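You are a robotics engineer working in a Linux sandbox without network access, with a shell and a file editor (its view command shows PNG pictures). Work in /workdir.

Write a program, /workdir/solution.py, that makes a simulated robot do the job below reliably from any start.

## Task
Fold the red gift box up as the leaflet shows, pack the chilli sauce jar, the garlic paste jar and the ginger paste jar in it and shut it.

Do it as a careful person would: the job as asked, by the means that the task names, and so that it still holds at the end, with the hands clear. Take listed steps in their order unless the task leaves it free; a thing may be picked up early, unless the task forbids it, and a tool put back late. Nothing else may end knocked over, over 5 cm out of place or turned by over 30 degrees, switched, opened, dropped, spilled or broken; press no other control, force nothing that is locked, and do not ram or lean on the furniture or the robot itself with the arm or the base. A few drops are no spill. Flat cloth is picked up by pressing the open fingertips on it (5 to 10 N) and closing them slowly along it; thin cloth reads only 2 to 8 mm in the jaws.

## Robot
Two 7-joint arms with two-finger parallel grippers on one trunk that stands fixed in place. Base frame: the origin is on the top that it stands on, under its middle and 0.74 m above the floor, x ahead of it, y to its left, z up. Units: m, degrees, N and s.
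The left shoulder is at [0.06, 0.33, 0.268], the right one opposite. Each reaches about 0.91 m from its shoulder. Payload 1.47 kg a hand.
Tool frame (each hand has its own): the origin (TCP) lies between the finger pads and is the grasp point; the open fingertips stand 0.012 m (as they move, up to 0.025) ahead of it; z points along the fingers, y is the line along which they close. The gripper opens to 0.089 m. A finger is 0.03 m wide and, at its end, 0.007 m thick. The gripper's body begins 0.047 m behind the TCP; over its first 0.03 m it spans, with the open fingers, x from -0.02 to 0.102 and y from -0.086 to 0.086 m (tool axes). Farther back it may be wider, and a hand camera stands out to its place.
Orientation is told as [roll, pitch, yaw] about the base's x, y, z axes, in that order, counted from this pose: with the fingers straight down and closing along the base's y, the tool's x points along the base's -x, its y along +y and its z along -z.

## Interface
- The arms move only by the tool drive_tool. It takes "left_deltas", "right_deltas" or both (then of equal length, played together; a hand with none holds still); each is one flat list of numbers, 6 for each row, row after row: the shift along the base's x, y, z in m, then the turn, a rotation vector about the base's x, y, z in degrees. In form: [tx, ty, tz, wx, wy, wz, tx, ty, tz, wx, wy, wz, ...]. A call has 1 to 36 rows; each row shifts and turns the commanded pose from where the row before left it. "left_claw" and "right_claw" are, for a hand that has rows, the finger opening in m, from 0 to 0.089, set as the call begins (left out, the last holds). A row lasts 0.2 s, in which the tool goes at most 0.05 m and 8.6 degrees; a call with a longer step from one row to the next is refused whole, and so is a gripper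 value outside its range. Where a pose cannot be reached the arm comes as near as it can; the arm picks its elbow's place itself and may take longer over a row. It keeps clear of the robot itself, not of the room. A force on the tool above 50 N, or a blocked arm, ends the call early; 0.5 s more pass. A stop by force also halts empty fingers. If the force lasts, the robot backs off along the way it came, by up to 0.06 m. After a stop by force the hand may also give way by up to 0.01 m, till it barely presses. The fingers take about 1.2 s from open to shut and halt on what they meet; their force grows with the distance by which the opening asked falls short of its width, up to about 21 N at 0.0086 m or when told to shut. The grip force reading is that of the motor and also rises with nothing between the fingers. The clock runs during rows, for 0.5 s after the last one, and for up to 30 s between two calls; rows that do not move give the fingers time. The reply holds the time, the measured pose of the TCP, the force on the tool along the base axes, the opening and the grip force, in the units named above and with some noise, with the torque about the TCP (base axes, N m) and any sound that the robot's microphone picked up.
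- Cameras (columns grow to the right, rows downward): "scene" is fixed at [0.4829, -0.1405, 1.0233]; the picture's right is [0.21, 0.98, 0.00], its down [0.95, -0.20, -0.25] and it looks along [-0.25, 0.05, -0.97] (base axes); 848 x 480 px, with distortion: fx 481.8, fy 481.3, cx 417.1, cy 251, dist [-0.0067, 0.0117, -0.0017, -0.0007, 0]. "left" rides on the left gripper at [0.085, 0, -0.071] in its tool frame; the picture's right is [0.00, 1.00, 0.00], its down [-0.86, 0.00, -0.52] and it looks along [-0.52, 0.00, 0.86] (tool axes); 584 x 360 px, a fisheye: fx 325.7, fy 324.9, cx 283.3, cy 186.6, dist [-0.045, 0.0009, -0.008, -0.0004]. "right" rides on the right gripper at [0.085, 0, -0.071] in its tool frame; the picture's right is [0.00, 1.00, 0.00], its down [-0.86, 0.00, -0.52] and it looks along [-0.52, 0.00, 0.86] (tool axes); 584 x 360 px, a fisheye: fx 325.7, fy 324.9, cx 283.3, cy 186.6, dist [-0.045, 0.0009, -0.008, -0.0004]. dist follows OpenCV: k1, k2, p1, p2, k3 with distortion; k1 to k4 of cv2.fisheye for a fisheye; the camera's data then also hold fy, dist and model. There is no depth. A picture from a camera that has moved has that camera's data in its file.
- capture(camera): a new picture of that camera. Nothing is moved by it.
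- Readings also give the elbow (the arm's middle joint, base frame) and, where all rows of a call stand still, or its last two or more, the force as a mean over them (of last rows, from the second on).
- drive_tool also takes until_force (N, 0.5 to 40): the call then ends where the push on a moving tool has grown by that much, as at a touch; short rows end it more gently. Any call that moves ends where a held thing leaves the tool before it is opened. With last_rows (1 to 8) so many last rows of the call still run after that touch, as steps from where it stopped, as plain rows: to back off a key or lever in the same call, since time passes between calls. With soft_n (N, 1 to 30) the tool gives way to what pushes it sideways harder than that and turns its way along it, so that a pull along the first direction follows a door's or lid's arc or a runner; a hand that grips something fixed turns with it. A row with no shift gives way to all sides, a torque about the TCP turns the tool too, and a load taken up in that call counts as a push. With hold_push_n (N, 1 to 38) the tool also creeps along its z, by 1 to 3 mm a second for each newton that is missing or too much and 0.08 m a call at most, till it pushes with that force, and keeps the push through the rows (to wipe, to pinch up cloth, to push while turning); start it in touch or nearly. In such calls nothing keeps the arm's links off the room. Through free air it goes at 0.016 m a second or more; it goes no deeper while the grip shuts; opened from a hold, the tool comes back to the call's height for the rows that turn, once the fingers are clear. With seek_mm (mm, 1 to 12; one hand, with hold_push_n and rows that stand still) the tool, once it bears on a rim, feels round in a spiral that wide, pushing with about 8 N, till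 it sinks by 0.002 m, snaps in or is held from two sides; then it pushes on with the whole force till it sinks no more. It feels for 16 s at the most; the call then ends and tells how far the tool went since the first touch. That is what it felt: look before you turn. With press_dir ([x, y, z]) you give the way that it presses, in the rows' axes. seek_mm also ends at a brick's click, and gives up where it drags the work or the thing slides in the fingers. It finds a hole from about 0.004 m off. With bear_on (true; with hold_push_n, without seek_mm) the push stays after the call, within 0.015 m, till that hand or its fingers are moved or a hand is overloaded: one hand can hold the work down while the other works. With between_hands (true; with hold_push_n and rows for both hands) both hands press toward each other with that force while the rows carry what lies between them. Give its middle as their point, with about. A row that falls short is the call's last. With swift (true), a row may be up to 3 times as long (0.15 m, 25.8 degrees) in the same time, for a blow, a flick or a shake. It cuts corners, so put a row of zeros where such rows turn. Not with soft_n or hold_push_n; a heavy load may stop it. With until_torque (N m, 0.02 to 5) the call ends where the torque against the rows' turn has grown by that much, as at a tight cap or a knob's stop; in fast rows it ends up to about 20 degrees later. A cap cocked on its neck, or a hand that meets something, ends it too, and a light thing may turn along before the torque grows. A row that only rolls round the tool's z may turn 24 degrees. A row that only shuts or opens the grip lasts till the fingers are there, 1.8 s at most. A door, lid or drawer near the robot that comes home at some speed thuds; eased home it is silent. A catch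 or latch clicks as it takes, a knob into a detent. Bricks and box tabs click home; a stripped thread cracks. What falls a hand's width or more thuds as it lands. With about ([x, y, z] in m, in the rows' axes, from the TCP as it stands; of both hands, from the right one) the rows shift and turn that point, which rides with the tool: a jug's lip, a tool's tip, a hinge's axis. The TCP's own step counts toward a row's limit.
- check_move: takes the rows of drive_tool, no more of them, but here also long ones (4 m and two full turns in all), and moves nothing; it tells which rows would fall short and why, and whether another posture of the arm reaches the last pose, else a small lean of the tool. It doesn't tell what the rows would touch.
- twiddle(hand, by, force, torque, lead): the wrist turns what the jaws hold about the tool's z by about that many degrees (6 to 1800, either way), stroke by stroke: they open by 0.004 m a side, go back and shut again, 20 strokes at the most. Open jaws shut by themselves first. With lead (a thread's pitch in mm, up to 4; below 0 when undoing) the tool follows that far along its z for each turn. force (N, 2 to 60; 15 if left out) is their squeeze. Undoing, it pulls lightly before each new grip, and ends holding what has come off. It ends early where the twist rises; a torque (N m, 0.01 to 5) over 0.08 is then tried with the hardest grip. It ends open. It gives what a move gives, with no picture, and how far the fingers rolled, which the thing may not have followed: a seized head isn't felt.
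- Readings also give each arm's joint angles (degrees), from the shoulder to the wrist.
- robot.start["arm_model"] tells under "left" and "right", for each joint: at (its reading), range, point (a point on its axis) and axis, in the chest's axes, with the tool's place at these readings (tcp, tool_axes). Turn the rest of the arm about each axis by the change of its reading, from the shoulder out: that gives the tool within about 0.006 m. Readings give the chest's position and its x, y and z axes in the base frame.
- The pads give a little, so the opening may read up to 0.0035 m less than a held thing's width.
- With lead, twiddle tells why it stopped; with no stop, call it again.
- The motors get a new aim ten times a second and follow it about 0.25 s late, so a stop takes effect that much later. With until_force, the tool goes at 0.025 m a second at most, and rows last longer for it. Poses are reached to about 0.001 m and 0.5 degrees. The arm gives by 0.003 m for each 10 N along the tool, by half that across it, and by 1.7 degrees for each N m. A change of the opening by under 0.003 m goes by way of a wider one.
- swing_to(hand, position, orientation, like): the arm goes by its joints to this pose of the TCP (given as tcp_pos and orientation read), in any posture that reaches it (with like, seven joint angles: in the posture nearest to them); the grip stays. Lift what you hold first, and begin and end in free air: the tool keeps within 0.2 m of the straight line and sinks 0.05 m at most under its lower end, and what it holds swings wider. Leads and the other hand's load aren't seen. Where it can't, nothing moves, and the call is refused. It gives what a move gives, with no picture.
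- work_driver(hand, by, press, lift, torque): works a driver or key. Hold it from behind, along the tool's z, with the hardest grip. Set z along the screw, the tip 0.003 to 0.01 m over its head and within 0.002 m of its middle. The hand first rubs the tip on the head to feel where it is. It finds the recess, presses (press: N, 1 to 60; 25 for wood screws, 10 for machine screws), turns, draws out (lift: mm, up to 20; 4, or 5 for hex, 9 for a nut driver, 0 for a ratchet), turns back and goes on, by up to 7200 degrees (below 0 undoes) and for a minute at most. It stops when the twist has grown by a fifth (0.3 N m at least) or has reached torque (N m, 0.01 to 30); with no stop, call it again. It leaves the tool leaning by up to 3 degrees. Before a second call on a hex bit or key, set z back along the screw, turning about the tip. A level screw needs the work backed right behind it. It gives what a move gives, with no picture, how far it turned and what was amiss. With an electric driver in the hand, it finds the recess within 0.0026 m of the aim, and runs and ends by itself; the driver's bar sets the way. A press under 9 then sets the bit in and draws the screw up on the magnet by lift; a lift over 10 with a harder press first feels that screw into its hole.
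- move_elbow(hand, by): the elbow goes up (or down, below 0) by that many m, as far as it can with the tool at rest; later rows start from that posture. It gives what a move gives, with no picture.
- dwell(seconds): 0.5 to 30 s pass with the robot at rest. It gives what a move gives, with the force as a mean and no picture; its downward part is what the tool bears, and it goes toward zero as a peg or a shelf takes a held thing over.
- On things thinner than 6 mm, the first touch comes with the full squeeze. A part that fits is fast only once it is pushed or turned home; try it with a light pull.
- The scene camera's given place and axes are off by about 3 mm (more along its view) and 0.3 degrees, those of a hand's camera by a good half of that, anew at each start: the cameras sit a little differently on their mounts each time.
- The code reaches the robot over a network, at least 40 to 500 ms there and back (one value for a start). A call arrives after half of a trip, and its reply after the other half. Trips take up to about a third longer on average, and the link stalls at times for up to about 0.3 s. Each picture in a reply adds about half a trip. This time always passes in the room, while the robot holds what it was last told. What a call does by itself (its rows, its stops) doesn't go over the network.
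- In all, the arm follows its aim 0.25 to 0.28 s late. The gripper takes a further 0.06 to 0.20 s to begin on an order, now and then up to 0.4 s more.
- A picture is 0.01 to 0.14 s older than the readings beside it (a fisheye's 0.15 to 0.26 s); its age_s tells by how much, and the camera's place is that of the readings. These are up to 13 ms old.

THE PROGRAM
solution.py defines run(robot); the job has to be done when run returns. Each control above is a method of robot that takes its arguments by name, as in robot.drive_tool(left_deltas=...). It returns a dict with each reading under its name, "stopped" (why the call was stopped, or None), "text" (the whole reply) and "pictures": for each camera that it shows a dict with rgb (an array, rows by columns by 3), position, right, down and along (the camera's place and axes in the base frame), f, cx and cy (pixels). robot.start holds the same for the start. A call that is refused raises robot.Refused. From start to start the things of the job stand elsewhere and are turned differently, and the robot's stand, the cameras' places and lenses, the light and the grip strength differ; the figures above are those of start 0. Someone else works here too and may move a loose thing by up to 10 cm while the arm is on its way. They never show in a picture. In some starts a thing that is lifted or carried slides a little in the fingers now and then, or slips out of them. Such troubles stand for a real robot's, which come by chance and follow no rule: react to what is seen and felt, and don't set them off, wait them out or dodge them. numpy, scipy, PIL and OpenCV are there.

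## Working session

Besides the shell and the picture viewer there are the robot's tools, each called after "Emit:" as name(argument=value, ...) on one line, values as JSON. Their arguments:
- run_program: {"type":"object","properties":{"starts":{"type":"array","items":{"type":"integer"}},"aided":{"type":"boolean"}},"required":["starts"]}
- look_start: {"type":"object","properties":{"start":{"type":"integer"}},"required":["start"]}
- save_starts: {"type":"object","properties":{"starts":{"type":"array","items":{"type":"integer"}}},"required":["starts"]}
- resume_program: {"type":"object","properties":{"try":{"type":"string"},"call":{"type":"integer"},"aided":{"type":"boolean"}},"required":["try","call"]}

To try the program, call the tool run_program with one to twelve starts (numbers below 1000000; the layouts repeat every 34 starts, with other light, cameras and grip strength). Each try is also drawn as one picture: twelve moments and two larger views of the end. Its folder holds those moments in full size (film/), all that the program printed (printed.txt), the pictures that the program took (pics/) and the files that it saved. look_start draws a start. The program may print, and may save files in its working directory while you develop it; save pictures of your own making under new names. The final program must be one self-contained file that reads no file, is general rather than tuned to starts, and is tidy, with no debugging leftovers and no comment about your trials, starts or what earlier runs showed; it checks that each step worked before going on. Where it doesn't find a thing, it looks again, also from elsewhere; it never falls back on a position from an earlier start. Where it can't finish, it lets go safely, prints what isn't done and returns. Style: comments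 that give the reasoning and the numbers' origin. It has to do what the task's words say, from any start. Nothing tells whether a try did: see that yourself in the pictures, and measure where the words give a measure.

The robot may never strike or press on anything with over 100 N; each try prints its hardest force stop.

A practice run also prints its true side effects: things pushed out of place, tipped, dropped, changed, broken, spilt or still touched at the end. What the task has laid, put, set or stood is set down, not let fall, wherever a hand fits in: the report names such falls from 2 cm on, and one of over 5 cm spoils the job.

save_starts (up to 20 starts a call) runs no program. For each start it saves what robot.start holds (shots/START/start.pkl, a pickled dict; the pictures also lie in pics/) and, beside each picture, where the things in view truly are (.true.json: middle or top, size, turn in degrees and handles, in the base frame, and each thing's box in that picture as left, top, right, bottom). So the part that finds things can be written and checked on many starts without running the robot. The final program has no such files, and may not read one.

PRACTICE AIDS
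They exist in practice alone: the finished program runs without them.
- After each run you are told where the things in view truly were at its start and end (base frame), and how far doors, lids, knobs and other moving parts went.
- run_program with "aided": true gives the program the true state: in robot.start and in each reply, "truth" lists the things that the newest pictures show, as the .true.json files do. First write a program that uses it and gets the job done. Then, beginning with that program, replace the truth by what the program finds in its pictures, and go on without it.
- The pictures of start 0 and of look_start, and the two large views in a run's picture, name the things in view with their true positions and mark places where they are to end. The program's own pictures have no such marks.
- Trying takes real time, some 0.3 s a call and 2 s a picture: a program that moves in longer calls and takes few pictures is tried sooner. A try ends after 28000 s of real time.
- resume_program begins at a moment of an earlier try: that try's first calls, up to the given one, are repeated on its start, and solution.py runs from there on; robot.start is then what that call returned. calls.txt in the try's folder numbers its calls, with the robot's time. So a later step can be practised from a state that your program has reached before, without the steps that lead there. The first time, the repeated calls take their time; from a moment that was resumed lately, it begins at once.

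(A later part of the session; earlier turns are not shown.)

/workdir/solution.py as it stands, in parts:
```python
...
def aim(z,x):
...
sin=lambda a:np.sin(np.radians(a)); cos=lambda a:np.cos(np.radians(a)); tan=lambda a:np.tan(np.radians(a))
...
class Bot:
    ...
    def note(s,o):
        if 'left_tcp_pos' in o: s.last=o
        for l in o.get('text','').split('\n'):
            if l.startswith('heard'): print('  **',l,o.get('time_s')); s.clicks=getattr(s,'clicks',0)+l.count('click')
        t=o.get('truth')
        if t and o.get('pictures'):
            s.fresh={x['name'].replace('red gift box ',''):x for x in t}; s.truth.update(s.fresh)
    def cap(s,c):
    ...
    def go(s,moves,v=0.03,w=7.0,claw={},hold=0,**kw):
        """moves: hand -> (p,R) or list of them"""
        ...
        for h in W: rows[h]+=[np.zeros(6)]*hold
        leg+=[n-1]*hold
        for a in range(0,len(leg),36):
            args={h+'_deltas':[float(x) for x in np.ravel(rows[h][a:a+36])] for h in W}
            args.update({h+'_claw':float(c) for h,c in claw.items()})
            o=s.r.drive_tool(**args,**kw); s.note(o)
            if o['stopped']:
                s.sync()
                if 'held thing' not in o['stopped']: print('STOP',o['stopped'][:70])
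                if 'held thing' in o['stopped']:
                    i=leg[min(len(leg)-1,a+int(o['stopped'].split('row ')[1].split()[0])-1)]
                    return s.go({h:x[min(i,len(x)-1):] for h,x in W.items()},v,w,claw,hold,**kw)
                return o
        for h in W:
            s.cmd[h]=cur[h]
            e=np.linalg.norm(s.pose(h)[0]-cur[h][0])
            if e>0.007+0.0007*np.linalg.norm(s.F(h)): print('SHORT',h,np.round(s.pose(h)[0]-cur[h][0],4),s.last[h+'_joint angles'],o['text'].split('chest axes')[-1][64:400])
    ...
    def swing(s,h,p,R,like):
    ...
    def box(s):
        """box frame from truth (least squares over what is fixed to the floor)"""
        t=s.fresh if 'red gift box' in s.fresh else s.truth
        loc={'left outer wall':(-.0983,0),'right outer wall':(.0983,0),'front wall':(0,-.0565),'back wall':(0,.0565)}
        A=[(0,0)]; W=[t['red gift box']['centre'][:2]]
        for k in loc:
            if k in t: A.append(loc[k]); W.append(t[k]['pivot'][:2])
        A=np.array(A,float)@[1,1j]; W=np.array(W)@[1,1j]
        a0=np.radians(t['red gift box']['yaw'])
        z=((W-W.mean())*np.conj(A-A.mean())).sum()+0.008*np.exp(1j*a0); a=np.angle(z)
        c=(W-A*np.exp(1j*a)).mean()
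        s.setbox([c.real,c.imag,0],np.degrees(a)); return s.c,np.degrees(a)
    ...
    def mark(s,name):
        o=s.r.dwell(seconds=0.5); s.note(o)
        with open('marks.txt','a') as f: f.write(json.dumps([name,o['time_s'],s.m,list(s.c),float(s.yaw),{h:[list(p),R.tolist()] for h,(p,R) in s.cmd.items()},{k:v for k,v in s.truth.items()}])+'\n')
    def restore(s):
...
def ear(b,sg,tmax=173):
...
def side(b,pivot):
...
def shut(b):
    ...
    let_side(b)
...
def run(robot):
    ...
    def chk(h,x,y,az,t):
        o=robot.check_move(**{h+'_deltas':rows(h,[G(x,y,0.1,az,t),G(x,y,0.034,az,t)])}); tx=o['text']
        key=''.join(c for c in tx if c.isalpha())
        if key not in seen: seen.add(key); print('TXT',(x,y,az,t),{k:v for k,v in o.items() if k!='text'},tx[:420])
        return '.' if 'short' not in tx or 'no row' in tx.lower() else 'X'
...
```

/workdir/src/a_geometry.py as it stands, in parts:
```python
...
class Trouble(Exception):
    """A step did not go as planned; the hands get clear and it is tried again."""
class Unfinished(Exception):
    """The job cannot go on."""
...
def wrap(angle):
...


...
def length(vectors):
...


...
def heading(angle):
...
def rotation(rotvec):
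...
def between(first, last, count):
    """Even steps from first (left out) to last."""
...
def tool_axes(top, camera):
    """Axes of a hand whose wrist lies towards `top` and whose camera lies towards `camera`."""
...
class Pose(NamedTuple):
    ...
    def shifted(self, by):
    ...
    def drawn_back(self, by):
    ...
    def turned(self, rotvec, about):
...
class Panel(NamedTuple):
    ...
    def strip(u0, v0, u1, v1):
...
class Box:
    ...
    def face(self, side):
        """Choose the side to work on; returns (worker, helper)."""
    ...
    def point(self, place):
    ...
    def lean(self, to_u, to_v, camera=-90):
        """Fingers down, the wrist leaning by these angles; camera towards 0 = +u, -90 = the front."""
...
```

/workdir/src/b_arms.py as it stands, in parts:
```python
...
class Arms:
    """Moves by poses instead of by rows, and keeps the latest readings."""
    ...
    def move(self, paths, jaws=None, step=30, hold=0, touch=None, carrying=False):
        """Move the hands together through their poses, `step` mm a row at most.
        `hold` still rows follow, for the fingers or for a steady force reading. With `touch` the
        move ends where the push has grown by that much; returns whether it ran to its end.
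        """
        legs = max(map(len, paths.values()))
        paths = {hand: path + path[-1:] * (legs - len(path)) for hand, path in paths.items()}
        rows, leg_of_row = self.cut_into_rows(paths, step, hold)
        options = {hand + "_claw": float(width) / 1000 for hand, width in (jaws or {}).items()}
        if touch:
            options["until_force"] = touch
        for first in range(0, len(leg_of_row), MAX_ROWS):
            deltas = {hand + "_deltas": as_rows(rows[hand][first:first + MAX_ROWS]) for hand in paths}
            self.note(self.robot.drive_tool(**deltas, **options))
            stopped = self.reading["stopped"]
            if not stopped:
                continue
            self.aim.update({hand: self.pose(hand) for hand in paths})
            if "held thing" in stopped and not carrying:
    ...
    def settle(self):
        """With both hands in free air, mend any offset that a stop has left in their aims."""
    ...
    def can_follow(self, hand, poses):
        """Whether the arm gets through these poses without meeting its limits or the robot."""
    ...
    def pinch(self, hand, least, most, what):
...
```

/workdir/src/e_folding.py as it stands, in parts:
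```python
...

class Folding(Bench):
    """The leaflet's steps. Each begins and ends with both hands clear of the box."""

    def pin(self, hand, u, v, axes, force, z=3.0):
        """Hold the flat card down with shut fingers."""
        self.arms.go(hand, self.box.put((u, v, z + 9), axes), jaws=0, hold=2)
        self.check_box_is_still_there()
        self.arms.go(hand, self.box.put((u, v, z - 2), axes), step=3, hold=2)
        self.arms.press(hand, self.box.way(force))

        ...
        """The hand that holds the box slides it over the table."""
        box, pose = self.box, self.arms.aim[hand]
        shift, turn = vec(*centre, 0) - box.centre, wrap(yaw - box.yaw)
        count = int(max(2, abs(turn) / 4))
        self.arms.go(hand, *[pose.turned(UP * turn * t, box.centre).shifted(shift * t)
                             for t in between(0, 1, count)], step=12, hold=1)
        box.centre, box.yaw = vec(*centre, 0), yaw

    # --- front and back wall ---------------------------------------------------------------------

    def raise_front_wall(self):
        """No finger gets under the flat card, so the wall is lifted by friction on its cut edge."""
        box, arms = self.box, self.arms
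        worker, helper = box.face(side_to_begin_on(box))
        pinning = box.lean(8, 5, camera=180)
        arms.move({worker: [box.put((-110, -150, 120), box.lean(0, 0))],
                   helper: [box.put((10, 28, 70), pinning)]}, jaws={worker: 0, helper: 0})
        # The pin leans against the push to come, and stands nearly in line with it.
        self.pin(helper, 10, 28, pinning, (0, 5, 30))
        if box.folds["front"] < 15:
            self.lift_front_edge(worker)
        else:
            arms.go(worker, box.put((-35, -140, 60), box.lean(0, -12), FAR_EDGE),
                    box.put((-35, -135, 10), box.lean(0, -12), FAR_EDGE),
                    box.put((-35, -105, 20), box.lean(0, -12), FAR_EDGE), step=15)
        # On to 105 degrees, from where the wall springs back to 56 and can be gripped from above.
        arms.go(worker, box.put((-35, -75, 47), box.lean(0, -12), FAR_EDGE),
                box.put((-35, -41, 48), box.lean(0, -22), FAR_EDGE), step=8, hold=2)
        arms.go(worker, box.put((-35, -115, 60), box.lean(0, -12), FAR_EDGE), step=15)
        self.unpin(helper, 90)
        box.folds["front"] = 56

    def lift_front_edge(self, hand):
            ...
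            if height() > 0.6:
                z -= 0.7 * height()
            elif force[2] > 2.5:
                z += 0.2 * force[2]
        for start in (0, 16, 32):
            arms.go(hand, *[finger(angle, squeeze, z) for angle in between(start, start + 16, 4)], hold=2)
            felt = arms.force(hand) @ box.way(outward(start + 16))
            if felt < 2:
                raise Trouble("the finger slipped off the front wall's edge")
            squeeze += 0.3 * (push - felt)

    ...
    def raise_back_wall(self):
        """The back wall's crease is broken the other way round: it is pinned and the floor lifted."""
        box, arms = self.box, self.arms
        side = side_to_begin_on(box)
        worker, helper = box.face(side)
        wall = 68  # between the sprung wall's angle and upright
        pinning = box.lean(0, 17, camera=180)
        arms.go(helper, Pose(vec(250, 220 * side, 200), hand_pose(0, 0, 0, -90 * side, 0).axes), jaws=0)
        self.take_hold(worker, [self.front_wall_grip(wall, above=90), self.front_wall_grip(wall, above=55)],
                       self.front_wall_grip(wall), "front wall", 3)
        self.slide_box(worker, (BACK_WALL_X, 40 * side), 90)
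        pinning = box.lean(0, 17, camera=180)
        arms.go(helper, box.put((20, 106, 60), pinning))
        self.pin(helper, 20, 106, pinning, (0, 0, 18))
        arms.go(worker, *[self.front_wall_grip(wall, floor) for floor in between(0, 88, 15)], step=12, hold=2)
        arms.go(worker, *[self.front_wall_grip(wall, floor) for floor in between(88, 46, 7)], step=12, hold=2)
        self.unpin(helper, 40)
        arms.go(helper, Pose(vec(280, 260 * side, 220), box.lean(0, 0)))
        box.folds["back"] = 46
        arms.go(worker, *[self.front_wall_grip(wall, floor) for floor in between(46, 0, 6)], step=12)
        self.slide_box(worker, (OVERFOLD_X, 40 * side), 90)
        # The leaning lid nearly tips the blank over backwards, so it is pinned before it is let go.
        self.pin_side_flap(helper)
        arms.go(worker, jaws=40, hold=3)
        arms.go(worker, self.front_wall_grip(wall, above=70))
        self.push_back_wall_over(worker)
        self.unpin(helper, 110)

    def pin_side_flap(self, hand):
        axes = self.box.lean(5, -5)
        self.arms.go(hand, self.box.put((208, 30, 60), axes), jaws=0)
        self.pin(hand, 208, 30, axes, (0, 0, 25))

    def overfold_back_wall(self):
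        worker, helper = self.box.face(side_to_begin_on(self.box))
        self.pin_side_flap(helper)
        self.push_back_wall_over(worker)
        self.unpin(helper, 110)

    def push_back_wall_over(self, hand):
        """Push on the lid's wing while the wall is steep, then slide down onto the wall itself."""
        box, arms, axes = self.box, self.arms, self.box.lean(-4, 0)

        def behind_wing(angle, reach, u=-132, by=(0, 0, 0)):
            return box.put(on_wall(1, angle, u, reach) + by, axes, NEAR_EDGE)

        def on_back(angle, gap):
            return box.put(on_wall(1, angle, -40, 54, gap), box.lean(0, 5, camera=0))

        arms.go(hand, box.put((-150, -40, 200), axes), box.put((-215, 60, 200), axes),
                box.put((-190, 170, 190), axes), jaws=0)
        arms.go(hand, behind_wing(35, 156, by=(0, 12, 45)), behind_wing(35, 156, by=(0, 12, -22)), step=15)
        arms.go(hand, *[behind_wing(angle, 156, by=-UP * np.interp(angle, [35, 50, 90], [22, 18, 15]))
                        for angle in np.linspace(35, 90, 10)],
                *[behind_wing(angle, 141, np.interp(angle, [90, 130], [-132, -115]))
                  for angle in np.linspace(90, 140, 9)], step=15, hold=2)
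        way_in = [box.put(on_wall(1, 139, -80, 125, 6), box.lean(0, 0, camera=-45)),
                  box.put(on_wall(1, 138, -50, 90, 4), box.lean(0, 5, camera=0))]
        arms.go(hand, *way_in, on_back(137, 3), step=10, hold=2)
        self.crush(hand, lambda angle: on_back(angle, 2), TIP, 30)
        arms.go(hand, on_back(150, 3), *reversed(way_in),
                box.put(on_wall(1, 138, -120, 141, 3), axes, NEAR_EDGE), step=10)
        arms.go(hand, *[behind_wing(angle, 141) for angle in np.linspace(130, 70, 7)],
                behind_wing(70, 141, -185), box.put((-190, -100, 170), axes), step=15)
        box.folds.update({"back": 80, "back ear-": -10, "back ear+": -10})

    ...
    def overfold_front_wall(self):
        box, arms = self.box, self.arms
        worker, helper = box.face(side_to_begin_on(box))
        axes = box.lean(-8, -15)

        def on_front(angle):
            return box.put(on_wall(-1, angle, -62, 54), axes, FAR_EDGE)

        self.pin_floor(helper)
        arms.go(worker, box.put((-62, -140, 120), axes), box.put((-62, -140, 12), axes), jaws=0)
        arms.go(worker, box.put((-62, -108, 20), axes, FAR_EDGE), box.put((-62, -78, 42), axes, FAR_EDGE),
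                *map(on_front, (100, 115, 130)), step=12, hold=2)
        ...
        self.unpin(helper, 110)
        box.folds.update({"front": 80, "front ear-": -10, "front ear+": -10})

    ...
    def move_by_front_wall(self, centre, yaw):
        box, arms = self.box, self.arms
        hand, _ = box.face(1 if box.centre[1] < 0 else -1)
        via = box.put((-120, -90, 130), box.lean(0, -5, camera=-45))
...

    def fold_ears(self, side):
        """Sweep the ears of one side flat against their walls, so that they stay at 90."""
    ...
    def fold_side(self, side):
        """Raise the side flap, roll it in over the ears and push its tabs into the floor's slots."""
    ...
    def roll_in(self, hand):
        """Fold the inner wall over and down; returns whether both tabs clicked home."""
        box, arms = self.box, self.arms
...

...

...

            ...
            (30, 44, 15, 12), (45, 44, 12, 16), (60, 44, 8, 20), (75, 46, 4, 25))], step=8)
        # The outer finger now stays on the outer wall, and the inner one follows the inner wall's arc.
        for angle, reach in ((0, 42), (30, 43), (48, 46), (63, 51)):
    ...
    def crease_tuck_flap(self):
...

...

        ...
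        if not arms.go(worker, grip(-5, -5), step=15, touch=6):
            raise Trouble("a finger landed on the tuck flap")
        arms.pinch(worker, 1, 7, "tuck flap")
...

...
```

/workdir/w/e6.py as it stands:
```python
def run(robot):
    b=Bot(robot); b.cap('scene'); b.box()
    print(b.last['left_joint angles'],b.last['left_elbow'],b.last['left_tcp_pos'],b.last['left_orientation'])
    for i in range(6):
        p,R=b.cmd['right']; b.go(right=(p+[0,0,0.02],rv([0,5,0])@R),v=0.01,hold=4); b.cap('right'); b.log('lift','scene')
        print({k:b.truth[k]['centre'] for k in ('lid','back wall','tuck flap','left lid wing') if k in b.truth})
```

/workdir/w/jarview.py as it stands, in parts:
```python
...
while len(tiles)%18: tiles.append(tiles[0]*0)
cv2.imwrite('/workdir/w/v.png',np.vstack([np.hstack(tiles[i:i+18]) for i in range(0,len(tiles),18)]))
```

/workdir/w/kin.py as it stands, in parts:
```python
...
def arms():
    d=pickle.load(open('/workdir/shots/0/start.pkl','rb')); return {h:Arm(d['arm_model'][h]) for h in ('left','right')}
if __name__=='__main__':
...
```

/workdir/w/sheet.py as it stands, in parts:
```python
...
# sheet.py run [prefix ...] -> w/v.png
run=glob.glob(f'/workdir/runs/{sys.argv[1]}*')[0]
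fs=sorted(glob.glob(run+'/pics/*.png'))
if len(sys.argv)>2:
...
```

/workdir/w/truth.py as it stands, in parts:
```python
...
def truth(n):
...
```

```bash
cd /workdir && python3 - <<'E'
import re
p='src/e_folding.py'; s=open(p).read()
s=s.replace('''        pinning = box.lean(0, 17, camera=180)
        arms.go(helper, Pose(vec(250, 220 * side, 200), hand_pose(0, 0, 0, -90 * side, 0).axes), jaws=0)
''','''        arms.go(helper, Stance(290, 210 * side, 210, -70 * side, 0).pose, jaws=0)
''')
s=s.replace('''    def pin(self, hand, u, v, axes, force, z=3.0):
        """Hold the flat card down with shut fingers."""
        self.arms.go(hand, self.box.put((u, v, z + 9), axes), jaws=0, hold=2)
        self.check_box_is_still_there()
''','''    def pin(self, hand, u, v, axes, force, z=3.0, held=False):
        """Hold the flat card down with shut fingers."""
        self.arms.go(hand, self.box.put((u, v, z + 9), axes), jaws=0, hold=2)
        if not held:
            self.check_box_is_still_there()
''')
s=s.replace("pinning, (0, 0, 18))","pinning, (0, 0, 18), held=True)")
s=s.replace('''        self.pin_side_flap(helper)
        arms.go(worker, jaws=40''','''        self.pin_side_flap(helper, held=True)
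        arms.go(worker, jaws=40''')
s=s.replace("def pin_side_flap(self, hand):","def pin_side_flap(self, hand, held=False):").replace("axes, (0, 0, 25))","axes, (0, 0, 25), held=held)")
s=s.replace('''
class Folding(Bench):''','''
BACK_WALL_X = 345  # far enough out that the flat lid is clear of the robot's post
OVERFOLD_X = 282
PACKING_PLACE = (255, 0), 90
EAR_IN = 70  # from this angle on, the rising side wall pushes an ear the rest of its way


def side_to_begin_on(box):
    """The hand that is farther from the box pins it, so that neither works close to its shoulder."""
    return 1 if box.centre[1] < 0 else -1


def ear_place(side):
    """The worker's side is turned forward, so that its hand can lean out behind the back ear."""
    return (265, 30 * side), 90 + 25 * side


def side_place(side):
    return (248, 20 * side), 90 + 12 * side


class Folding(Bench):''')
s=s.replace("hand, _ = box.face(1 if box.centre[1] < 0 else -1)","hand, _ = box.face(-1 if box.yaw < 80 else 1 if box.yaw > 100 else box.side)")
s=s.replace('''        worker, helper = self.box.face(side_to_begin_on(self.box))
        self.pin_side_flap''','''        worker, helper = self.box.face(self.box.side)
        self.pin_side_flap''')
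s=s.replace('''        worker, helper = box.face(side_to_begin_on(box))
        axes = box.lean(-8, -15)''','''        worker, helper = box.face(box.side)
        axes = box.lean(-8, -15)''')
s=s.replace('''    """The hand that is farther from the box pins it, so that neither works close to its shoulder."""
    return 1 if box.centre[1] < 0 else -1''','''    """The hand on whose side the blank lies works at its front; the other reaches over and pins it."""
    return 1 if box.centre[1] < 30 else -1''')
open(p,'w').write(s)
E
cat > src/d_bench.py <<'E'
# ------------------------------------------------------------------------------------------------
# What all steps share
# ------------------------------------------------------------------------------------------------

WRIST = 247  # from the TCP back to the wrist


class Stance(NamedTuple):
    """A hand with level jaws; its camera lies towards `azimuth`, and its wrist leans that way."""
    x: float
    y: float
    z: float
    azimuth: float
    tilt: float

    @property
    def pose(self):
        way = heading(self.azimuth)
        return Pose(vec(self.x, self.y, self.z), tool_axes(way * sin(self.tilt) + UP * cos(self.tilt), way))

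    def at(self, z):
        return self._replace(z=z)

    def polar(self, hand):
        """The wrist's distance and bearing from the shoulder, height, twist of the hand, tilt."""
        wrist = vec(self.x, self.y) + WRIST * sin(self.tilt) * heading(self.azimuth)[:2] - SHOULDER[hand]
        bearing = np.degrees(np.arctan2(wrist[1], wrist[0]))
        return vec(length(wrist), bearing, self.z, wrap(self.azimuth - bearing), self.tilt)


def orbit(hand, first, last):
    """A way round the shoulder. A straight one could fold the arm up or wind up its last joint."""
    first, last = first.polar(hand), last.polar(hand)
    stances = []
    for radius, bearing, z, twist, tilt in between(first, last, 1 + int(max(abs(last - first) / [90, 18, 90, 45, 20]))):
        x, y = SHOULDER[hand] + (radius * heading(bearing) - WRIST * sin(tilt) * heading(bearing + twist))[:2]
        stances.append(Stance(x, y, z, bearing + twist, tilt))
    return stances


def watching(hand):
    """In front of the box and clear of it, with all of it in the hand's camera."""
    return Stance(385, 150 * SIGN[hand], 255, 10 * SIGN[hand], 15)


def aside(hand):
    """Out of the other hand's way, and looking at the table on the hand's own side."""
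    return Stance(385, 315 * SIGN[hand], 255, 10 * SIGN[hand], 15)


class Bench:
    """The arms, the cameras and what is known about the things."""

    def __init__(self, robot):
        self.arms = Arms(robot)
        self.eyes = Eyes(robot, self.arms)
        self.box = None
        self.views = []
        self.latched = set()  # the sides whose tabs have clicked

    def stand_back(self):
        self.arms.move({hand: [watching(hand).pose] for hand in SIGN}, hold=2)
        self.arms.settle()

    def look(self, unsure=()):
        """Bring the box's place up to date, and the folds named as unsure."""
        self.views = self.eyes.look()
        return self.eyes.locate(self.box, self.views, unsure)

    def watch(self, unsure=()):
        self.stand_back()
        if not self.look(unsure):
            self.search_for_box()

    def search_for_box(self):
        views = self.views + self.look_around()
        if not self.eyes.find_box(self.box, views):
            raise Unfinished("the box is not to be seen")

    def look_around(self):
        """Pictures of the whole table: from either side, and from above with the hand turned."""
        self.arms.move({hand: [aside(hand).pose] for hand in SIGN}, hold=2)
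        views = self.eyes.look()
        for hand, sign in SIGN.items():
            across = Stance(290, 30 * sign, 300, -120 * sign, -8)
            self.arms.go(hand, *[stance.pose for stance in orbit(hand, aside(hand), across)], hold=2)
            views += self.eyes.look([hand])
            self.arms.go(hand, *[stance.pose for stance in orbit(hand, across, aside(hand))])
        self.stand_back()
        return views

    def check_box_is_still_there(self):
        """A last look from close by, as someone may have moved the box while the hand was coming."""
        if self.eyes.has_moved(self.box, self.eyes.look()):
            raise Trouble("the box has been moved")

    def get_clear(self):
        """Let go of the card and draw both hands back along their fingers."""
        for hand in SIGN:
            pose = self.arms.pose(hand)
            if pose.place[2] > 200 and pose.place[0] > 300:
                continue
            width = self.arms.width(hand)
            try:
                self.arms.go(hand, self.arms.aim[hand].drawn_back(2), jaws=max(width, 28) if width > 1 else 0, hold=4)
                self.arms.go(hand, pose.drawn_back(90), step=10)
                place, axes = self.arms.aim[hand]
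                self.arms.go(hand, Pose(vec(place[0], place[1], max(place[2], 170)), axes), step=20)
            except Trouble as trouble:
                print(f"while getting clear: {trouble}")


E
cat > src/f_packing.py <<'E'
# ------------------------------------------------------------------------------------------------
# The jars
# ------------------------------------------------------------------------------------------------

GRIP_HEIGHT = 34  # of the TCP: the pads take the jar's upper two thirds
OPEN_JAWS = 70
SLOTS = ((0, -9), (52, -9), (-52, -9))  # (u, v); at v = -9 the open hand just clears the upright lid
PACKING_TILTS = (0, 10, -10)  # with more, the hand's camera would meet the box's walls
ALL_TILTS = (0, 10, -10, 20, -20, 28, 35)  # with more, it would meet the table
WORK_WIDTH = 330  # nearer to the middle than this, a jar is in the way of the blank or the hands
TABLE_FRONT = 268  # the farthest x at which a jar surely stands on the table


def hand_points(width):
    """Points all over a hand with this opening, in tool axes."""
    links = np.interp(width, [0, 89], [50, 86])
    blocks = [((-22, 22), (-52, 52), (-77, -47)), ((-37, 37), (-52, 52), (-160, -77)),
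              ((-50, 50), (-50, 50), (-290, -160)), ((-55, -30), (-16, 16), (-120, -73)),
              ((75, 110), (-18, 18), (-98, -60)), ((-18, 18), (-links, links), (-55, -32))]
    blocks += [((-16, 16), (s * width / 2, s * (width / 2 + 13)), (-32, 22)) for s in (1, -1)]
    grids = [np.meshgrid(*[np.linspace(a, b, 2 + int(abs(b - a) / 22)) for a, b in block]) for block in blocks]
    return np.vstack([np.stack(grid, -1).reshape(-1, 3) for grid in grids])


HAND_POINTS = hand_points(OPEN_JAWS)


def gap_to_cylinder(points, centre, radius, height):
    return np.maximum(length(points[:, :2] - centre) - radius, points[:, 2] - height)


def gap_to_block(points, low, high):
    return np.maximum(low - points, points - high).max(axis=1)


class Packing(Bench):
    """Finds the jars, sets them out of the blank's way, and later puts them in the box."""

    def __init__(self, robot):
        super().__init__(robot)
        self.jars = []  # (x, y) of those outside the box
        self.packed = []  # (u, v) of those in it
        self.left_limit, self.right_limit = 520.0, -440.0

    def note_jars(self, places):
        """Sort what the cameras found; the table reaches at least as far as the jars stand."""
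        self.jars, self.packed = [], []
        for place in places:
            u, v, _ = self.box.axes.T @ (vec(*place, 0) - self.box.centre)
            if self.latched and abs(u) < 75 and abs(v) < 40:
                self.packed.append(vec(u * self.box.side, v))
            else:
                self.jars.append(place)
                self.left_limit = max(self.left_limit, place[1] + 130)
                self.right_limit = min(self.right_limit, place[1])

    def find_jars(self):
        self.watch()
        places = self.eyes.find_jars(self.views, self.box)
        if len(places) < 3:
            places = self.eyes.find_jars(self.views + self.look_around(), self.box)
        self.note_jars(places)

    # --- planning --------------------------------------------------------------------------------

    def clearance(self, hand, stances, jars, carrying=False):
        """The least gap between the hand and what stands about. A wall may stand on the left,
        and the leaflet stands behind the robot."""
        points = [pose.place + HAND_POINTS @ pose.axes.T for pose in (s.pose for s in stances)]
        if carrying:
            points += [vec(s.x, s.y, s.z - GRIP_HEIGHT) + [JAR_RADIUS * heading(a) for a in range(0, 360, 45)]
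                       for s in stances]
        points = np.vstack(points)
        gaps = [self.left_limit - points[:, 1], points[:, 0] + np.where(abs(points[:, 1]) < 380, 78, 130)]
        gaps += [gap_to_cylinder(points, centre, radius, height) for centre, radius, height in ROBOT_COLUMNS]
        gaps += [gap_to_cylinder(points, jar, JAR_RADIUS, JAR_HEIGHT) for jar in jars]
        if self.latched:
            local = (points - self.box.centre) @ self.box.axes
            gaps += [gap_to_block(local, vec(-100, -62, 0), vec(100, 62, 69)),
                     gap_to_block(local, vec(-145, 58, 0), vec(145, 88, 240))]
        if hand == "left":  # its forearm bows out by 145 to the left
            gaps.append(np.array([self.left_limit - SHOULDER[hand][1] - radius / 2 * sin(bearing) - 145 * cos(bearing)
                                  for radius, bearing, *_ in (s.polar(hand) for s in stances)]))
        return min(gap.min() for gap in gaps)

    def grips(self, hand, place, jars, tilts):
        """Stances on a jar at this place, the easiest first."""
        rated = []
        for tilt in tilts:
            for azimuth in range(0, 360, 15):
                stance = Stance(*place, GRIP_HEIGHT, azimuth, tilt)
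                radius, _, _, twist, _ = stance.polar(hand)
                # Within 185 of the shoulder the elbow is at its end; so is the last joint at 175.
                if not 185 < radius < 620 or abs(twist) > 160:
                    continue
                gap = self.clearance(hand, [stance], jars)
                if gap > 5:
                    rated.append((abs(tilt) / 10 + (twist / 70) ** 2 + max(0, 235 - radius) / 15
                                  + max(0, 30 - gap) / 8, stance))
        return [stance for _, stance in sorted(rated)]

    def free_way(self, hand, first, last, jars, heights, carrying=False):
        """From one stance to another at the lowest of these heights that is free, or None."""
        for z in heights:
            way = [first.at(max(z, first.z))]
            way += orbit(hand, way[0], last.at(max(z, last.z))) + [last]
            fine = [Stance(*a[:3], *b[3:]) for p, b in zip(way, way[1:-1]) for a in between(p, b, 3)]
            if self.clearance(hand, fine, jars, carrying) > 5:
                return way
        return None

    def plan(self, jar, tilts, ways_on):
        """The hand, its way to the jar and its way on with it. ways_on(hand, grip, other jars)
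        yields the latter to choose from."""
        others = [other for other in self.jars if other is not jar]
        for hand in sorted(SIGN, key=lambda hand: -SIGN[hand] * jar[1]):
            for grip in self.grips(hand, jar, others, tilts)[:30]:
                way_to = self.free_way(hand, watching(hand), grip.at(HOVER), self.jars, (130, 200, 275))
                if not way_to or not self.arms.can_follow(hand, [s.pose for s in way_to + [grip]]):
                    continue
                for way_on in ways_on(hand, grip, others):
                    if way_on and self.arms.can_follow(hand, [s.pose for s in way_to + [grip] + way_on]):
                        return hand, way_to, way_on
        return None

    def in_the_way(self, place):
        """Whether the blank would sweep over this place on its way to the middle, or be worked there."""
        box = self.box
        if self.latched:
            return False
        outline = np.vstack([edge_points(panel.outline, 20)[0] for panel in PANELS.values()])
        goal = vec(BACK_WALL_X, 40 * side_to_begin_on(box), 0)
        for t in np.linspace(0, 1, 12):
            axes = rotation(UP * (box.yaw + t * wrap(90 - box.yaw)))
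            swept = (box.centre + t * (goal - box.centre))[:2] + outline @ axes[:2, :2].T
            if length(swept - place).min() < JAR_RADIUS + 14:
                return True
        return abs(place[1]) < WORK_WIDTH

    def ways_to_a_spare_place(self, hand, grip, others):
        for x, y in ((TABLE_FRONT, 345), (200, 345), (255, 415), (TABLE_FRONT, 380), (205, 385), (195, 440)):
            place = vec(x, y * SIGN[hand])
            if (place[1] < self.right_limit or self.in_the_way(place)
                    or any(length(place - other) < 66 for other in others)
                    or not self.grips(hand, place, others, PACKING_TILTS)):
                continue
            for last in self.grips(hand, place, others, [grip.tilt])[:2]:
                yield self.free_way(hand, grip, last, others, CARRYING_HEIGHTS, carrying=True)

    def ways_into_the_box(self, hand, grip, others):
        """Low along the table, up beside the box and in over its side wall; the camera points inward."""
        box, sign = self.box, SIGN[hand]
        box.face(1)

        def stance(u, v, z):
            return Stance(*box.point((u, v, z)), box.yaw + 90 + 90 * sign, grip.tilt)

        beside = stance(190 * sign, -40, GRIP_HEIGHT + 12)
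        way = self.free_way(hand, grip, beside, others, CARRYING_HEIGHTS, carrying=True)
        for u, v in SLOTS:
            if way and all(length(vec(u, v) - other) > 2 * JAR_RADIUS + 2 for other in self.packed):
                yield way[:-1] + [beside.at(118), stance(u, v - 12, 118), stance(u, v, 85), stance(u, v, GRIP_HEIGHT + 3)]

    # --- doing -----------------------------------------------------------------------------------

    def move_jar(self, jar, tilts, ways_on):
        """Returns False if there is no way to do it."""
        arms = self.arms
        for hand in SIGN:
            arms.go(hand, aside(hand).pose)
        plan = self.plan(jar, tilts, ways_on)
        if not plan:
            return False
        hand, way_to, way_on = plan
        arms.go(hand, *[s.pose for s in way_to], jaws=OPEN_JAWS, hold=2)
        try:
            grip = self.take_jar(hand, way_to[-1])
        except Trouble:
            arms.go(hand, way_to[-1].pose, jaws=OPEN_JAWS, hold=3)
            arms.go(hand, *[s.pose for s in reversed(way_to)])
            raise
        try:
            arms.go(hand, *[s.pose for s in way_on[:-1]], step=25, carrying=True)
            self.set_jar_down(hand, way_on[-1])
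        except Trouble:
            self.abandon_jar(hand, [grip] + way_on[:-1])
            raise
        self.leave_jar(hand, way_on[-1])
        return True

    def take_jar(self, hand, hover):
        """Look once more from just above, as the jar may have been moved meanwhile."""
        places = self.eyes.find_jars(self.eyes.look([hand]), self.box, near=vec(hover.x, hover.y))
        if not places or length(places[0] - (hover.x, hover.y)) > 14:
            raise Trouble("the jar is no longer where it was")
        grip = Stance(*places[0], GRIP_HEIGHT, hover.azimuth, hover.tilt)
        if not self.arms.go(hand, grip.at(HOVER - 8).pose, grip.pose, step=5, touch=6):
            raise Trouble("a finger landed on the jar")
        self.arms.pinch(hand, 2 * JAR_RADIUS - 4, 2 * JAR_RADIUS + 3, "jar")
        return grip

    def set_jar_down(self, hand, stance):
        """Go down till the jar stands; it may have slid down in the fingers."""
        arms = self.arms
        if arms.width(hand) < 2 * JAR_RADIUS - 6:
            raise Trouble("the jar has slipped out")
        if arms.go(hand, stance.at(stance.z + 5).pose, step=5, touch=4, carrying=True):
            arms.go(hand, stance.at(stance.z - 1.5).pose, step=1.5, touch=2.5, carrying=True)
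        if arms.pose(hand).place[2] > stance.z + 26:
            raise Trouble("the jar has met something on its way down")

    def leave_jar(self, hand, stance):
        arms = self.arms
        arms.go(hand, jaws=56, hold=4)
        arms.go(hand, stance.at(135).pose, step=20)
        way = self.free_way(hand, stance.at(135), watching(hand), [], (135, 200, 275))
        arms.go(hand, *[s.pose for s in way or [stance._replace(x=stance.x + 50, z=170), watching(hand)]])

    def abandon_jar(self, hand, way):
        """Go back the way the hand came, and stand the jar where it was if it is still held."""
        arms = self.arms
        passed = int(np.argmin([length(s.pose.place - arms.pose(hand).place) for s in way]))
        holding = arms.width(hand) > 2 * JAR_RADIUS - 6
        if holding:
            arms.go(hand, *[s.pose for s in way[passed:0:-1]], step=25)
            self.set_jar_down(hand, way[0])
        else:
            arms.go(hand, arms.aim[hand].shifted(UP * max(0, 135 - arms.aim[hand].place[2])), step=20)
        self.leave_jar(hand, way[0] if holding else way[passed])

    def awkward_jars(self):
        """Those in the way, and those that an upright hand cannot take; the outermost first."""
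        def awkward(jar):
            others = [other for other in self.jars if other is not jar]
            hand = "left" if jar[1] > 0 else "right"
            return self.in_the_way(jar) or not self.grips(hand, jar, others, PACKING_TILTS)

        return sorted(filter(awkward, self.jars), key=lambda jar: -jar[0])

    def set_a_jar_aside(self):
        for jar in self.awkward_jars():
            if self.move_jar(jar, ALL_TILTS, self.ways_to_a_spare_place):
                return
        raise Unfinished("no way was found to set a jar aside")

    def pack_a_jar(self):
        jars = sorted(self.jars, key=lambda jar: -jar[0])
        for tilts, ways_on in ((PACKING_TILTS, self.ways_into_the_box), (ALL_TILTS, self.ways_to_a_spare_place)):
            for jar in jars:
                if self.move_jar(jar, tilts, ways_on):
                    return
        raise Trouble("no way was found to pack a jar")


E
sed -i 's/^OPEN_JAWS = 70/HOVER = 82  # of the TCP for the last look: the fingertips are then just over the lid\nCARRYING_HEIGHTS = (46, 95, 130)  # the lowest leaves 12 under the jar, so that a slip does no harm\nOPEN_JAWS = 70/' src/f_packing.py
cat > src/g_job.py <<'E'
# ------------------------------------------------------------------------------------------------
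# The job
# ------------------------------------------------------------------------------------------------

class Step(NamedTuple):
    what: str
    act: callable
    done: callable
    unsure: tuple = ()  # the folds that are measured afresh afterwards
    with_jars: bool = False
    tries: int = 4


class Job(Folding, Packing):
    def steps(self):
        def folded(least, *names):
            return lambda: all(self.box.folds[name] >= least for name in names)

        def ears(side, end):
            names = ("back ear" + end, "front ear" + end)
            return Step("fold the ears in", lambda: self.fold_ears(side), folded(EAR_IN, *names), names)

        def side_wall(side):
            return Step("roll a side wall in", lambda: self.fold_side(side), lambda: side in self.latched)

        return [
            Step("clear the table", self.set_a_jar_aside, lambda: not self.awkward_jars(), (), True, 7),
            Step("raise the front wall", self.raise_front_wall, folded(40, "front"), ("front",), tries=5),
            Step("raise the back wall", self.raise_back_wall, folded(30, "back"), ("back", "front")),
            Step("crease the back wall", self.overfold_back_wall, folded(68, "back"), ("back",)),
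            Step("crease the front wall", self.overfold_front_wall, folded(70, "front"), ("front",)),
            ears(1, "-"), ears(-1, "+"), side_wall(-1), side_wall(1),
            Step("pack the jars", self.pack_a_jar, lambda: len(self.packed) == 3, (), True, 10),
            Step("crease the tuck flap", self.crease_tuck_flap, folded(45, "flap"), ("flap",)),
            Step("shut the lid", self.shut_lid, folded(86, "lid"), ("lid",)),
        ]

    def survey(self):
        """Find the blank and the jars. The flat blank also serves to calibrate the cameras."""
        for hand in SIGN:
            self.arms.swing(hand, aside(hand).pose)
        self.box = Box((0, 0), 0)
        self.stand_back()
        self.views = self.eyes.look()
        views = self.views + self.look_around()
        if not self.eyes.find_box(self.box, views):
            raise Unfinished("the blank is not to be seen")
        self.eyes.calibrate(self.box, views)
        self.note_jars(self.eyes.find_jars(views, self.box))

    def carry_out(self, step):
        """Act and look, till the step is seen to be done."""
        if step.with_jars and (self.latched or len(self.jars) < 3):
            self.find_jars()
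        for _ in range(step.tries):
            if step.done():
                return
            try:
                step.act()
            except (Trouble, self.arms.robot.Refused) as trouble:
                print(f"{step.what}: {trouble}")
                self.get_clear()
            if step.with_jars:
                self.find_jars()
            else:
                self.watch(step.unsure)
        if not step.done():
            raise Unfinished("it did not work in several tries")


def run(robot):
    job = Job(robot)
    to_do = job.steps()
    try:
        job.survey()
        while to_do:
            job.carry_out(to_do[0])
            to_do.pop(0)
    except (Unfinished, Trouble, robot.Refused) as reason:
        job.get_clear()
        print(f"Stopped: {reason}. Not done: {'; '.join(step.what for step in to_do)}.")
        return
    print("The box is folded, packed with the three jars and shut.")
E
cat > src/c_eyes.py <<'E'
JAR_RADIUS, JAR_HEIGHT = 23.0, 40.0
ROBOT_COLUMNS = ((SHOULDER["left"], 66, 350), (SHOULDER["right"], 66, 350), (vec(-15, 0), 52, 900), (vec(30, 0), 30, 130))
def edge_points(outline, spacing):
    corners=np.array(outline,float); P=[]
    for a,b in zip(corners,np.roll(corners,-1,0)):
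        n=max(1,int(length(b-a)/spacing)); P+=list(a+(b-a)*((np.arange(n)+0.5)/n)[:,None])
    return np.array(P),None
class Eyes:
    def __init__(self, robot, arms): self.robot,self.arms=robot,arms
    def look(self, cameras=("left","right","scene")):
        out=[]
        for c in cameras:
            r=self.robot.capture(camera=c); out.append(r['pictures'][c])
        return out
E
cat > w/dev.py <<'E'

# ======================= development harness (never part of the final file) =======================
import pickle, base64, json, zlib, copy, time as _time
TN={'front wall':'front','back wall':'back','lid':'lid','tuck flap':'flap'}
for _s,_e in (('left','-'),('right','+')):
    for _a,_b in (('front ear','front ear'),('back ear','back ear'),('lid wing','wing'),('outer wall','outer'),('wall top','ridge'),('inner wall','inner')): TN[_s+' '+_a]=_b+_e
class Spy:
    def __init__(s,r): s.r=r; s.start=r.start; s.Refused=r.Refused; s.truth={}; s.fresh={}; s.shots=[]; s.t=0; s.n=0; s.fmax=0; s.ymax=0
    def __getattr__(s,k):
        def f(**kw):
            o=getattr(s.r,k)(**kw); s.n+=1
            if 'time_s' in o: s.t=o['time_s']
            if 'left_elbow' in o: s.ymax=max(s.ymax,o['left_elbow'][1]); s.last=o
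            if k=='capture':
                t={x['name'].replace('red gift box ',''):x for x in o.get('truth') or []}; s.truth.update(t); s.fresh.update(t)
                s.shots.append((kw['camera'],int(o['pictures'][kw['camera']]['rgb'].sum())))
            elif k!='check_move':
                s.fresh={}
                if o.get('stopped') and 'until_force' not in kw and 'held thing' not in o['stopped']: print('  STOP',s.t,o['stopped'][:90])
                for l in o['text'].split('\n'):
                    if l.startswith('heard'): print('  **',l,s.t)
            return o
        return f
def true_box(t):
    if 'red gift box' not in t: return None
    loc={'left outer wall':(-98.3,0),'right outer wall':(98.3,0),'front wall':(0,-56.5),'back wall':(0,56.5)}
    A=[(0,0)]; W=[t['red gift box']['centre'][:2]]
    for k in loc:
        if k in t: A.append(loc[k]); W.append(t[k]['pivot'][:2])
    A=np.array(A,float)@[1,1j]; W=np.array(W)@[1000,1000j]
    a=np.angle(((W-W.mean())*np.conj(A-A.mean())).sum()+8000*np.exp(1j*np.radians(t['red gift box']['yaw'])))
    c=(W-A*np.exp(1j*a)).mean(); return vec(c.real,c.imag,0),float(np.degrees(a))
def true_folds(t): return {TN[k]:x['now'] for k,x in t.items() if k in TN and 'now' in x}
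def short(f): return ' '.join(f"{''.join(w[0] for w in k.rstrip('+-').split())+k[-1]*(k[-1] in '+-') if k!='flap' else 'tf'}={v:.0f}" for k,v in sorted(f.items()) if abs(v)>1.5)
def install(job,spy):
    E=job.eyes; look0=E.look; recs=[]
    def look(*a,**k):
        n=len(spy.shots); v=look0(*a,**k)
        with open('looks.pkl','ab') as f: pickle.dump(dict(t=spy.t,tag=getattr(job,'tag',''),shots=spy.shots[n:],truth=dict(spy.fresh),reading={k:x for k,x in job.arms.reading.items() if k not in ('pictures','text','truth')},folds=dict(job.box.folds) if job.box else None,box=(job.box.centre,job.box.yaw) if job.box else None),f)
        return v
    E.look=look
    if USE_TRUTH:
        def locate(box,views,unsure=()):
            tb=true_box(spy.fresh) or true_box(spy.truth); box.centre,box.yaw=tb; box.folds.update(true_folds(spy.fresh))
            if 'lid' not in spy.fresh and box.folds['wing-']>80 and 'lid' in unsure: box.folds['lid']=90
            return True
        E.locate=locate; E.find_box=lambda box,views:locate(box,views); E.calibrate=lambda *a:None
        E.has_moved=lambda box,views:bool(true_box(spy.fresh)) and length(true_box(spy.fresh)[0]-box.centre)>8
        def find_jars(views,box,near=None):
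            J=[vec(*x['centre'][:2])*1000 for k,x in spy.truth.items() if k.endswith('jar')]
            return J if near is None else sorted(J,key=lambda j:length(j-near))[:1]
        E.find_jars=find_jars
def report(job,spy,tag):
    b=job.box; tb=true_box(spy.fresh); tf=true_folds(spy.fresh)
    err='' if not tb else ' err %.1f %.1f %.2f'%(*(b.centre-tb[0])[:2],b.yaw-tb[1])
    est={k:b.folds[k] for k in b.folds if not tf or (k in tf and abs(tf[k]-b.folds[k])>4)}
    print(f"[{spy.t:.0f}s] {tag}: box {b.centre[0]:.0f},{b.centre[1]:.0f},{b.yaw:.0f}{'' if USE_TRUTH else err} {short(tf)}{' | est '+short(est) if est and not USE_TRUTH else ''} ey{spy.ymax:.2f}",flush=True); spy.ymax=0
def mark(job,spy,name):
    job.arms.note(spy.dwell(seconds=0.5))
    st={k:v for k,v in job.__dict__.items() if k not in ('arms','eyes','views','box')}
    ey={k:v for k,v in job.eyes.__dict__.items() if k not in ('robot','arms') and not callable(v)}
    blob=base64.b64encode(zlib.compress(pickle.dumps((st,job.box.__dict__,ey,{h:tuple(p) for h,p in job.arms.aim.items()},spy.truth,spy.start['arm_model'])))).decode()
    with open('marks.txt','a') as f: f.write(json.dumps([name,spy.t,blob])+'\n')
def run(robot):
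    spy=Spy(robot); first=0
    if RESUME:
        st,bx,ey,aim,spy.truth,spy.start['arm_model']=pickle.loads(zlib.decompress(base64.b64decode(RESUME[2])))
    job=Job(spy); install(job,spy); steps=job.steps()
    if RESUME:
        job.__dict__.update(st); job.box=Box((0,0),0); job.box.__dict__.update(bx); job.eyes.__dict__.update(ey); job.arms.aim={h:Pose(*p) for h,p in aim.items()}; first=int(RESUME[0])
    else:
        job.tag='survey'; job.survey(); report(job,spy,'survey'); print('jars',np.round(job.jars).astype(int).tolist())
    if 'HOOK' in globals(): HOOK(job,spy)
    try:
        for i in range(first,min(LAST+1,len(steps))):
            job.tag=str(i); mark(job,spy,str(i)); job.carry_out(steps[i]); report(job,spy,f'{i} {steps[i].what}')
            if steps[i].with_jars: print('  jars',np.round(job.jars).astype(int).tolist(),np.round(job.packed).astype(int).tolist())
    except (Unfinished,Trouble,robot.Refused) as e:
        report(job,spy,f'FAILED at {i}: {e}'); job.get_clear()
    print('calls',spy.n,'cpu',round(_time.process_time()))
E
cat > build.py <<'E'
#!/usr/bin/env python3
# build.py final | build.py [truth] [last=N] [from=RUN:STEP] [hook=file]
import sys,glob,json,os,py_compile
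src=''.join(open(f).read() for f in sorted(glob.glob('/workdir/src/*.py'))); a=dict((x.split('=')+[1])[:2] for x in sys.argv[1:])
if 'final' not in a:
    R=None
    if 'from' in a:
        r,k=a['from'].split(':'); d=glob.glob(f'/workdir/runs/{r}*')[0]
        R=[m for m in map(json.loads,open(d+'/marks.txt')) if m[0]==k][-1]
        c=min((c for c in (l.split() for l in open(d+'/calls.txt')) if c[3]=='dwell'),key=lambda c:abs(float(c[1])-R[1])); print('try',d[9:],'call',c[0])
    src+=open('/workdir/w/dev.py').read()+(open(a['hook']).read() if 'hook' in a else '')+f"\nUSE_TRUTH={'truth' in a}; LAST={a.get('last',99)}; RESUME={R!r}\n"
open('/workdir/solution.py','w').write(src); py_compile.compile('/workdir/solution.py',doraise=True)
E
chmod +x build.py; ./build.py truth; python3 -m pyflakes solution.py 2>/dev/null | head; python3 -c "
import solution as s; print(len(s.HAND_POINTS))"
```

```text
666
```

```bash
cd /workdir && sed -i 's/way_to = self.free_way(hand, watching(hand), grip.at(HOVER)/way_to = self.free_way(hand, aside(hand), grip.at(HOVER)/' src/f_packing.py && ./build.py truth
```

```text
(no output)
```

Emit:
run_program(starts=[0], aided=true)

```text
start 0: the program ran to its end; ended at 392 s after 254 calls; force stops 1, the hardest at 54 N; side effects: none; picture: runs/051_start0/film.png
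truly, at the start (base frame, m): red gift box middle [0.251, -0.059, 0.002], turned 88.0 degrees; chilli sauce jar middle [0.097, 0.223, 0.02], turned 16.0 degrees; red gift box inside top [0.247, -0.058, 0.003], turned 88.0 degrees; garlic paste jar middle [0.31, 0.214, 0.02], turned 159.0 degrees; ginger paste jar middle [0.27, -0.418, 0.02], turned 119.0 degrees; red gift box right front ear middle [0.344, 0.058, 0.002], turned to -0.0 degrees (shut 90.0, open 0.0); red gift box left front ear middle [0.334, -0.182, 0.002], turned to -0.0 degrees (shut 90.0, open 0.0); red gift box right inner wall middle [0.26, 0.143, 0.002], turned to 0.0 degrees (shut 90.0, open 0.0); red gift box left inner wall middle [0.242, -0.261, 0.002], turned to 0.0 degrees (shut 90.0, open 0.0); red gift box left wall top middle [0.244, -0.225, 0.002], turned to 0.0 degrees (shut 90.0, open 0.0); red gift box right wall top middle [0.258, 0.108, 0.002], turned to 0.0 degrees (shut 90.0, open 0.0); red gift box left outer wall middle [0.245, -0.189, 0.002], turned to -0.0 degrees (shut 90.0, open 0.0); red gift box right outer wall middle [0.257, 0.072, 0.002], turned to -0.0 degrees (shut 90.0, open 0.0); red gift box front wall middle [0.34, -0.062, 0.002], turned to 0.0 degrees (shut 90.0, open 0.0); red gift box left back ear middle [0.158, -0.175, 0.002], turned to 0.0 degrees (shut 90.0, open 0.0); red gift box right back ear middle [0.169, 0.065, 0.002], turned to 0.0 degrees (shut 90.0, open 0.0)
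truly, at the end (base frame, m): red gift box middle [0.28, -0.04, 0.002], turned 90.0 degrees; chilli sauce jar middle [0.256, 0.416, 0.02], turned 46.0 degrees; red gift box inside top [0.276, -0.04, 0.003], turned 90.0 degrees; garlic paste jar middle [0.269, 0.345, 0.02], turned -171.0 degrees; ginger paste jar middle [0.27, -0.418, 0.02], turned 119.0 degrees; red gift box left front ear middle [0.365, -0.159, 0.015], turned to -0.0 degrees (shut 90.0, open 0.0); red gift box right front ear middle [0.364, 0.081, 0.015], turned to -0.0 degrees (shut 90.0, open 0.0); red gift box front wall middle [0.366, -0.039, 0.016], turned to 26.5 degrees (shut 90.0, open 0.0); red gift box left outer wall middle [0.281, -0.171, 0.002], turned to 0.0 degrees (shut 90.0, open 0.0); red gift box right inner wall middle [0.279, 0.163, 0.002], turned to -0.5 degrees (shut 90.0, open 0.0); red gift box right wall top middle [0.279, 0.127, 0.002], turned to -0.5 degrees (shut 90.0, open 0.0); red gift box left wall top middle [0.281, -0.206, 0.002], turned to -0.2 degrees (shut 90.0, open 0.0); red gift box right outer wall middle [0.28, 0.091, 0.002], turned to 0.5 degrees (shut 90.0, open 0.0); red gift box left inner wall middle [0.281, -0.242, 0.002], turned to 0.2 degrees (shut 90.0, open 0.0); red gift box left back ear middle [0.198, -0.16, 0.018], turned to 0.2 degrees (shut 90.0, open 0.0); red gift box right back ear middle [0.197, 0.08, 0.018], turned to 0.3 degrees (shut 90.0, open 0.0)
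truly, parts that move: red gift box right front ear turns from 90 (shut) to 0 (open) degrees: -0 at the start, -0 to -0 on the way, -0 at the end; red gift box left front ear turns from 90 (shut) to 0 (open) degrees: -0 at the start, -0 to -0 on the way, -0 at the end; red gift box right inner wall turns from 90 (shut) to 0 (open) degrees: 0 at the start, -0.5 to 0 on the way, -0.5 at the end; red gift box left inner wall turns from 90 (shut) to 0 (open) degrees: 0 at the start, 0 to 0.7 on the way, 0.2 at the end; red gift box left wall top turns from 90 (shut) to 0 (open) degrees: 0 at the start, -0.5 to 0.3 on the way, -0.2 at the end; red gift box right wall top turns from 90 (shut) to 0 (open) degrees: 0 at the start, -0.6 to 0 on the way, -0.5 at the end; red gift box left outer wall turns from 90 (shut) to 0 (open) degrees: -0 at the start, -0 to 0.5 on the way, 0 at the end; red gift box right outer wall turns from 90 (shut) to 0 (open) degrees: -0 at the start, -0 to 0.6 on the way, 0.5 at the end
[36s] survey: box 251,-59,88  ey0.37
jars [[97, 223], [310, 214], [270, -418]]
[97s] 0 clear the table: box 251,-59,88  ey0.43
  jars [[256, 416], [269, 345], [270, -418]] []
[141s] 1 raise the front wall: box 251,-58,88 f=55 ey0.32
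  STOP 175.8 stopped in row 4 (left hand): the force on the tool passed its limit at 54 N (the readings
raise the back wall: stopped in row 4 (left hand): the force on the tool passed its limit at 54 N (the readings are from after the stop); the commanded pose is now the measured one
  STOP 265.3 stopped in row 1 (left hand): the arm was blocked (forearm on something outside); the comm
raise the back wall: stopped in row 1 (left hand): the arm was blocked (forearm on something outside); the commanded pose is now the measured one
while getting clear: the right hand fell 8 mm short
[276s] 2 raise the back wall: box 280,-40,90 f=27 ey0.46
  STOP 294.7 stopped in row 11 (left hand): the arm was blocked (forearm on something outside); the com
crease the back wall: stopped in row 11 (left hand): the arm was blocked (forearm on something outside); the commanded pose is now the measured one
while getting clear: the right hand fell 11 mm short
  STOP 322.0 stopped in row 11 (left hand): the arm was blocked (forearm on something outside); the com
crease the back wall: stopped in row 11 (left hand): the arm was blocked (forearm on something outside); the commanded pose is now the measured one
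while getting clear: the right hand fell 12 mm short
  STOP 351.7 stopped in row 11 (left hand): the arm was blocked (forearm on something outside); the com
crease the back wall: stopped in row 11 (left hand): the arm was blocked (forearm on something outside); the commanded pose is now the measured one
while getting clear: the right hand fell 13 mm short
  STOP 382.6 stopped in row 11 (left hand): the arm was blocked (forearm on something outside); the com
crease the back wall: stopped in row 11 (left hand): the arm was blocked (forearm on something outside); the commanded pose is now the measured one
while getting clear: the right hand fell 11 mm short
[392s] FAILED at 3: it did not work in several tries: box 280,-40,90 f=26 ey0.45
calls 254 cpu 2
```

```bash
cd /workdir && awk '$2>160 && $2<178' runs/051_start0/calls.txt | cut -c1-220; cat > w/film.py <<'E'
import sys,cv2,numpy as np,glob,pickle
# film.py run t0 t1 [cam] [max] : pictures of the looks between two times
run=glob.glob(f'/workdir/runs/{sys.argv[1]}*')[0]; t0,t1=float(sys.argv[2]),float(sys.argv[3]); cam=sys.argv[4] if len(sys.argv)>4 else ''
T={int(l.split()[0]):float(l.split()[1]) for l in open(run+'/calls.txt') if l[0].isdigit() or l.strip()[0].isdigit()}
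fs=sorted(glob.glob(run+'/pics/*.png')); calls=[float(l.split()[1]) for l in open(run+'/calls.txt') if ' capture' in l]
fs=fs[-len(calls):] if len(fs)>=len(calls) else fs; calls=calls[-len(fs):]
sel=[(f,t) for f,t in zip(fs,calls) if t0<=t<=t1 and cam.strip('-') in f.split('/')[-1]][:int(sys.argv[5]) if len(sys.argv)>5 else 6]
ims=[]
for f,t in sel:
    im=cv2.resize(cv2.imread(f),(584,345)); cv2.putText(im,f.split('/')[-1][:-4]+f' {t:.0f}',(4,18),0,0.6,(0,255,0),2); ims.append(im)
n=min(3,len(ims))
while len(ims)%n: ims.append(ims[0]*0)
cv2.imwrite('/workdir/w/v.png',np.vstack([np.hstack(ims[i:i+n]) for i in range(0,len(ims),n)]))
E
python3 w/film.py 051 20 34 - 9
```

```text
96 160.7 s drive_tool
97 162.1 s drive_tool
98 163.9 s drive_tool
99 165.5 s drive_tool
100 166.9 s drive_tool
101 168.5 s drive_tool
102 169.9 s drive_tool
103 171.7 s drive_tool
104 173.1 s drive_tool
105 174.5 s drive_tool
106 175.8 s drive_tool
107 177.4 s drive_tool
```

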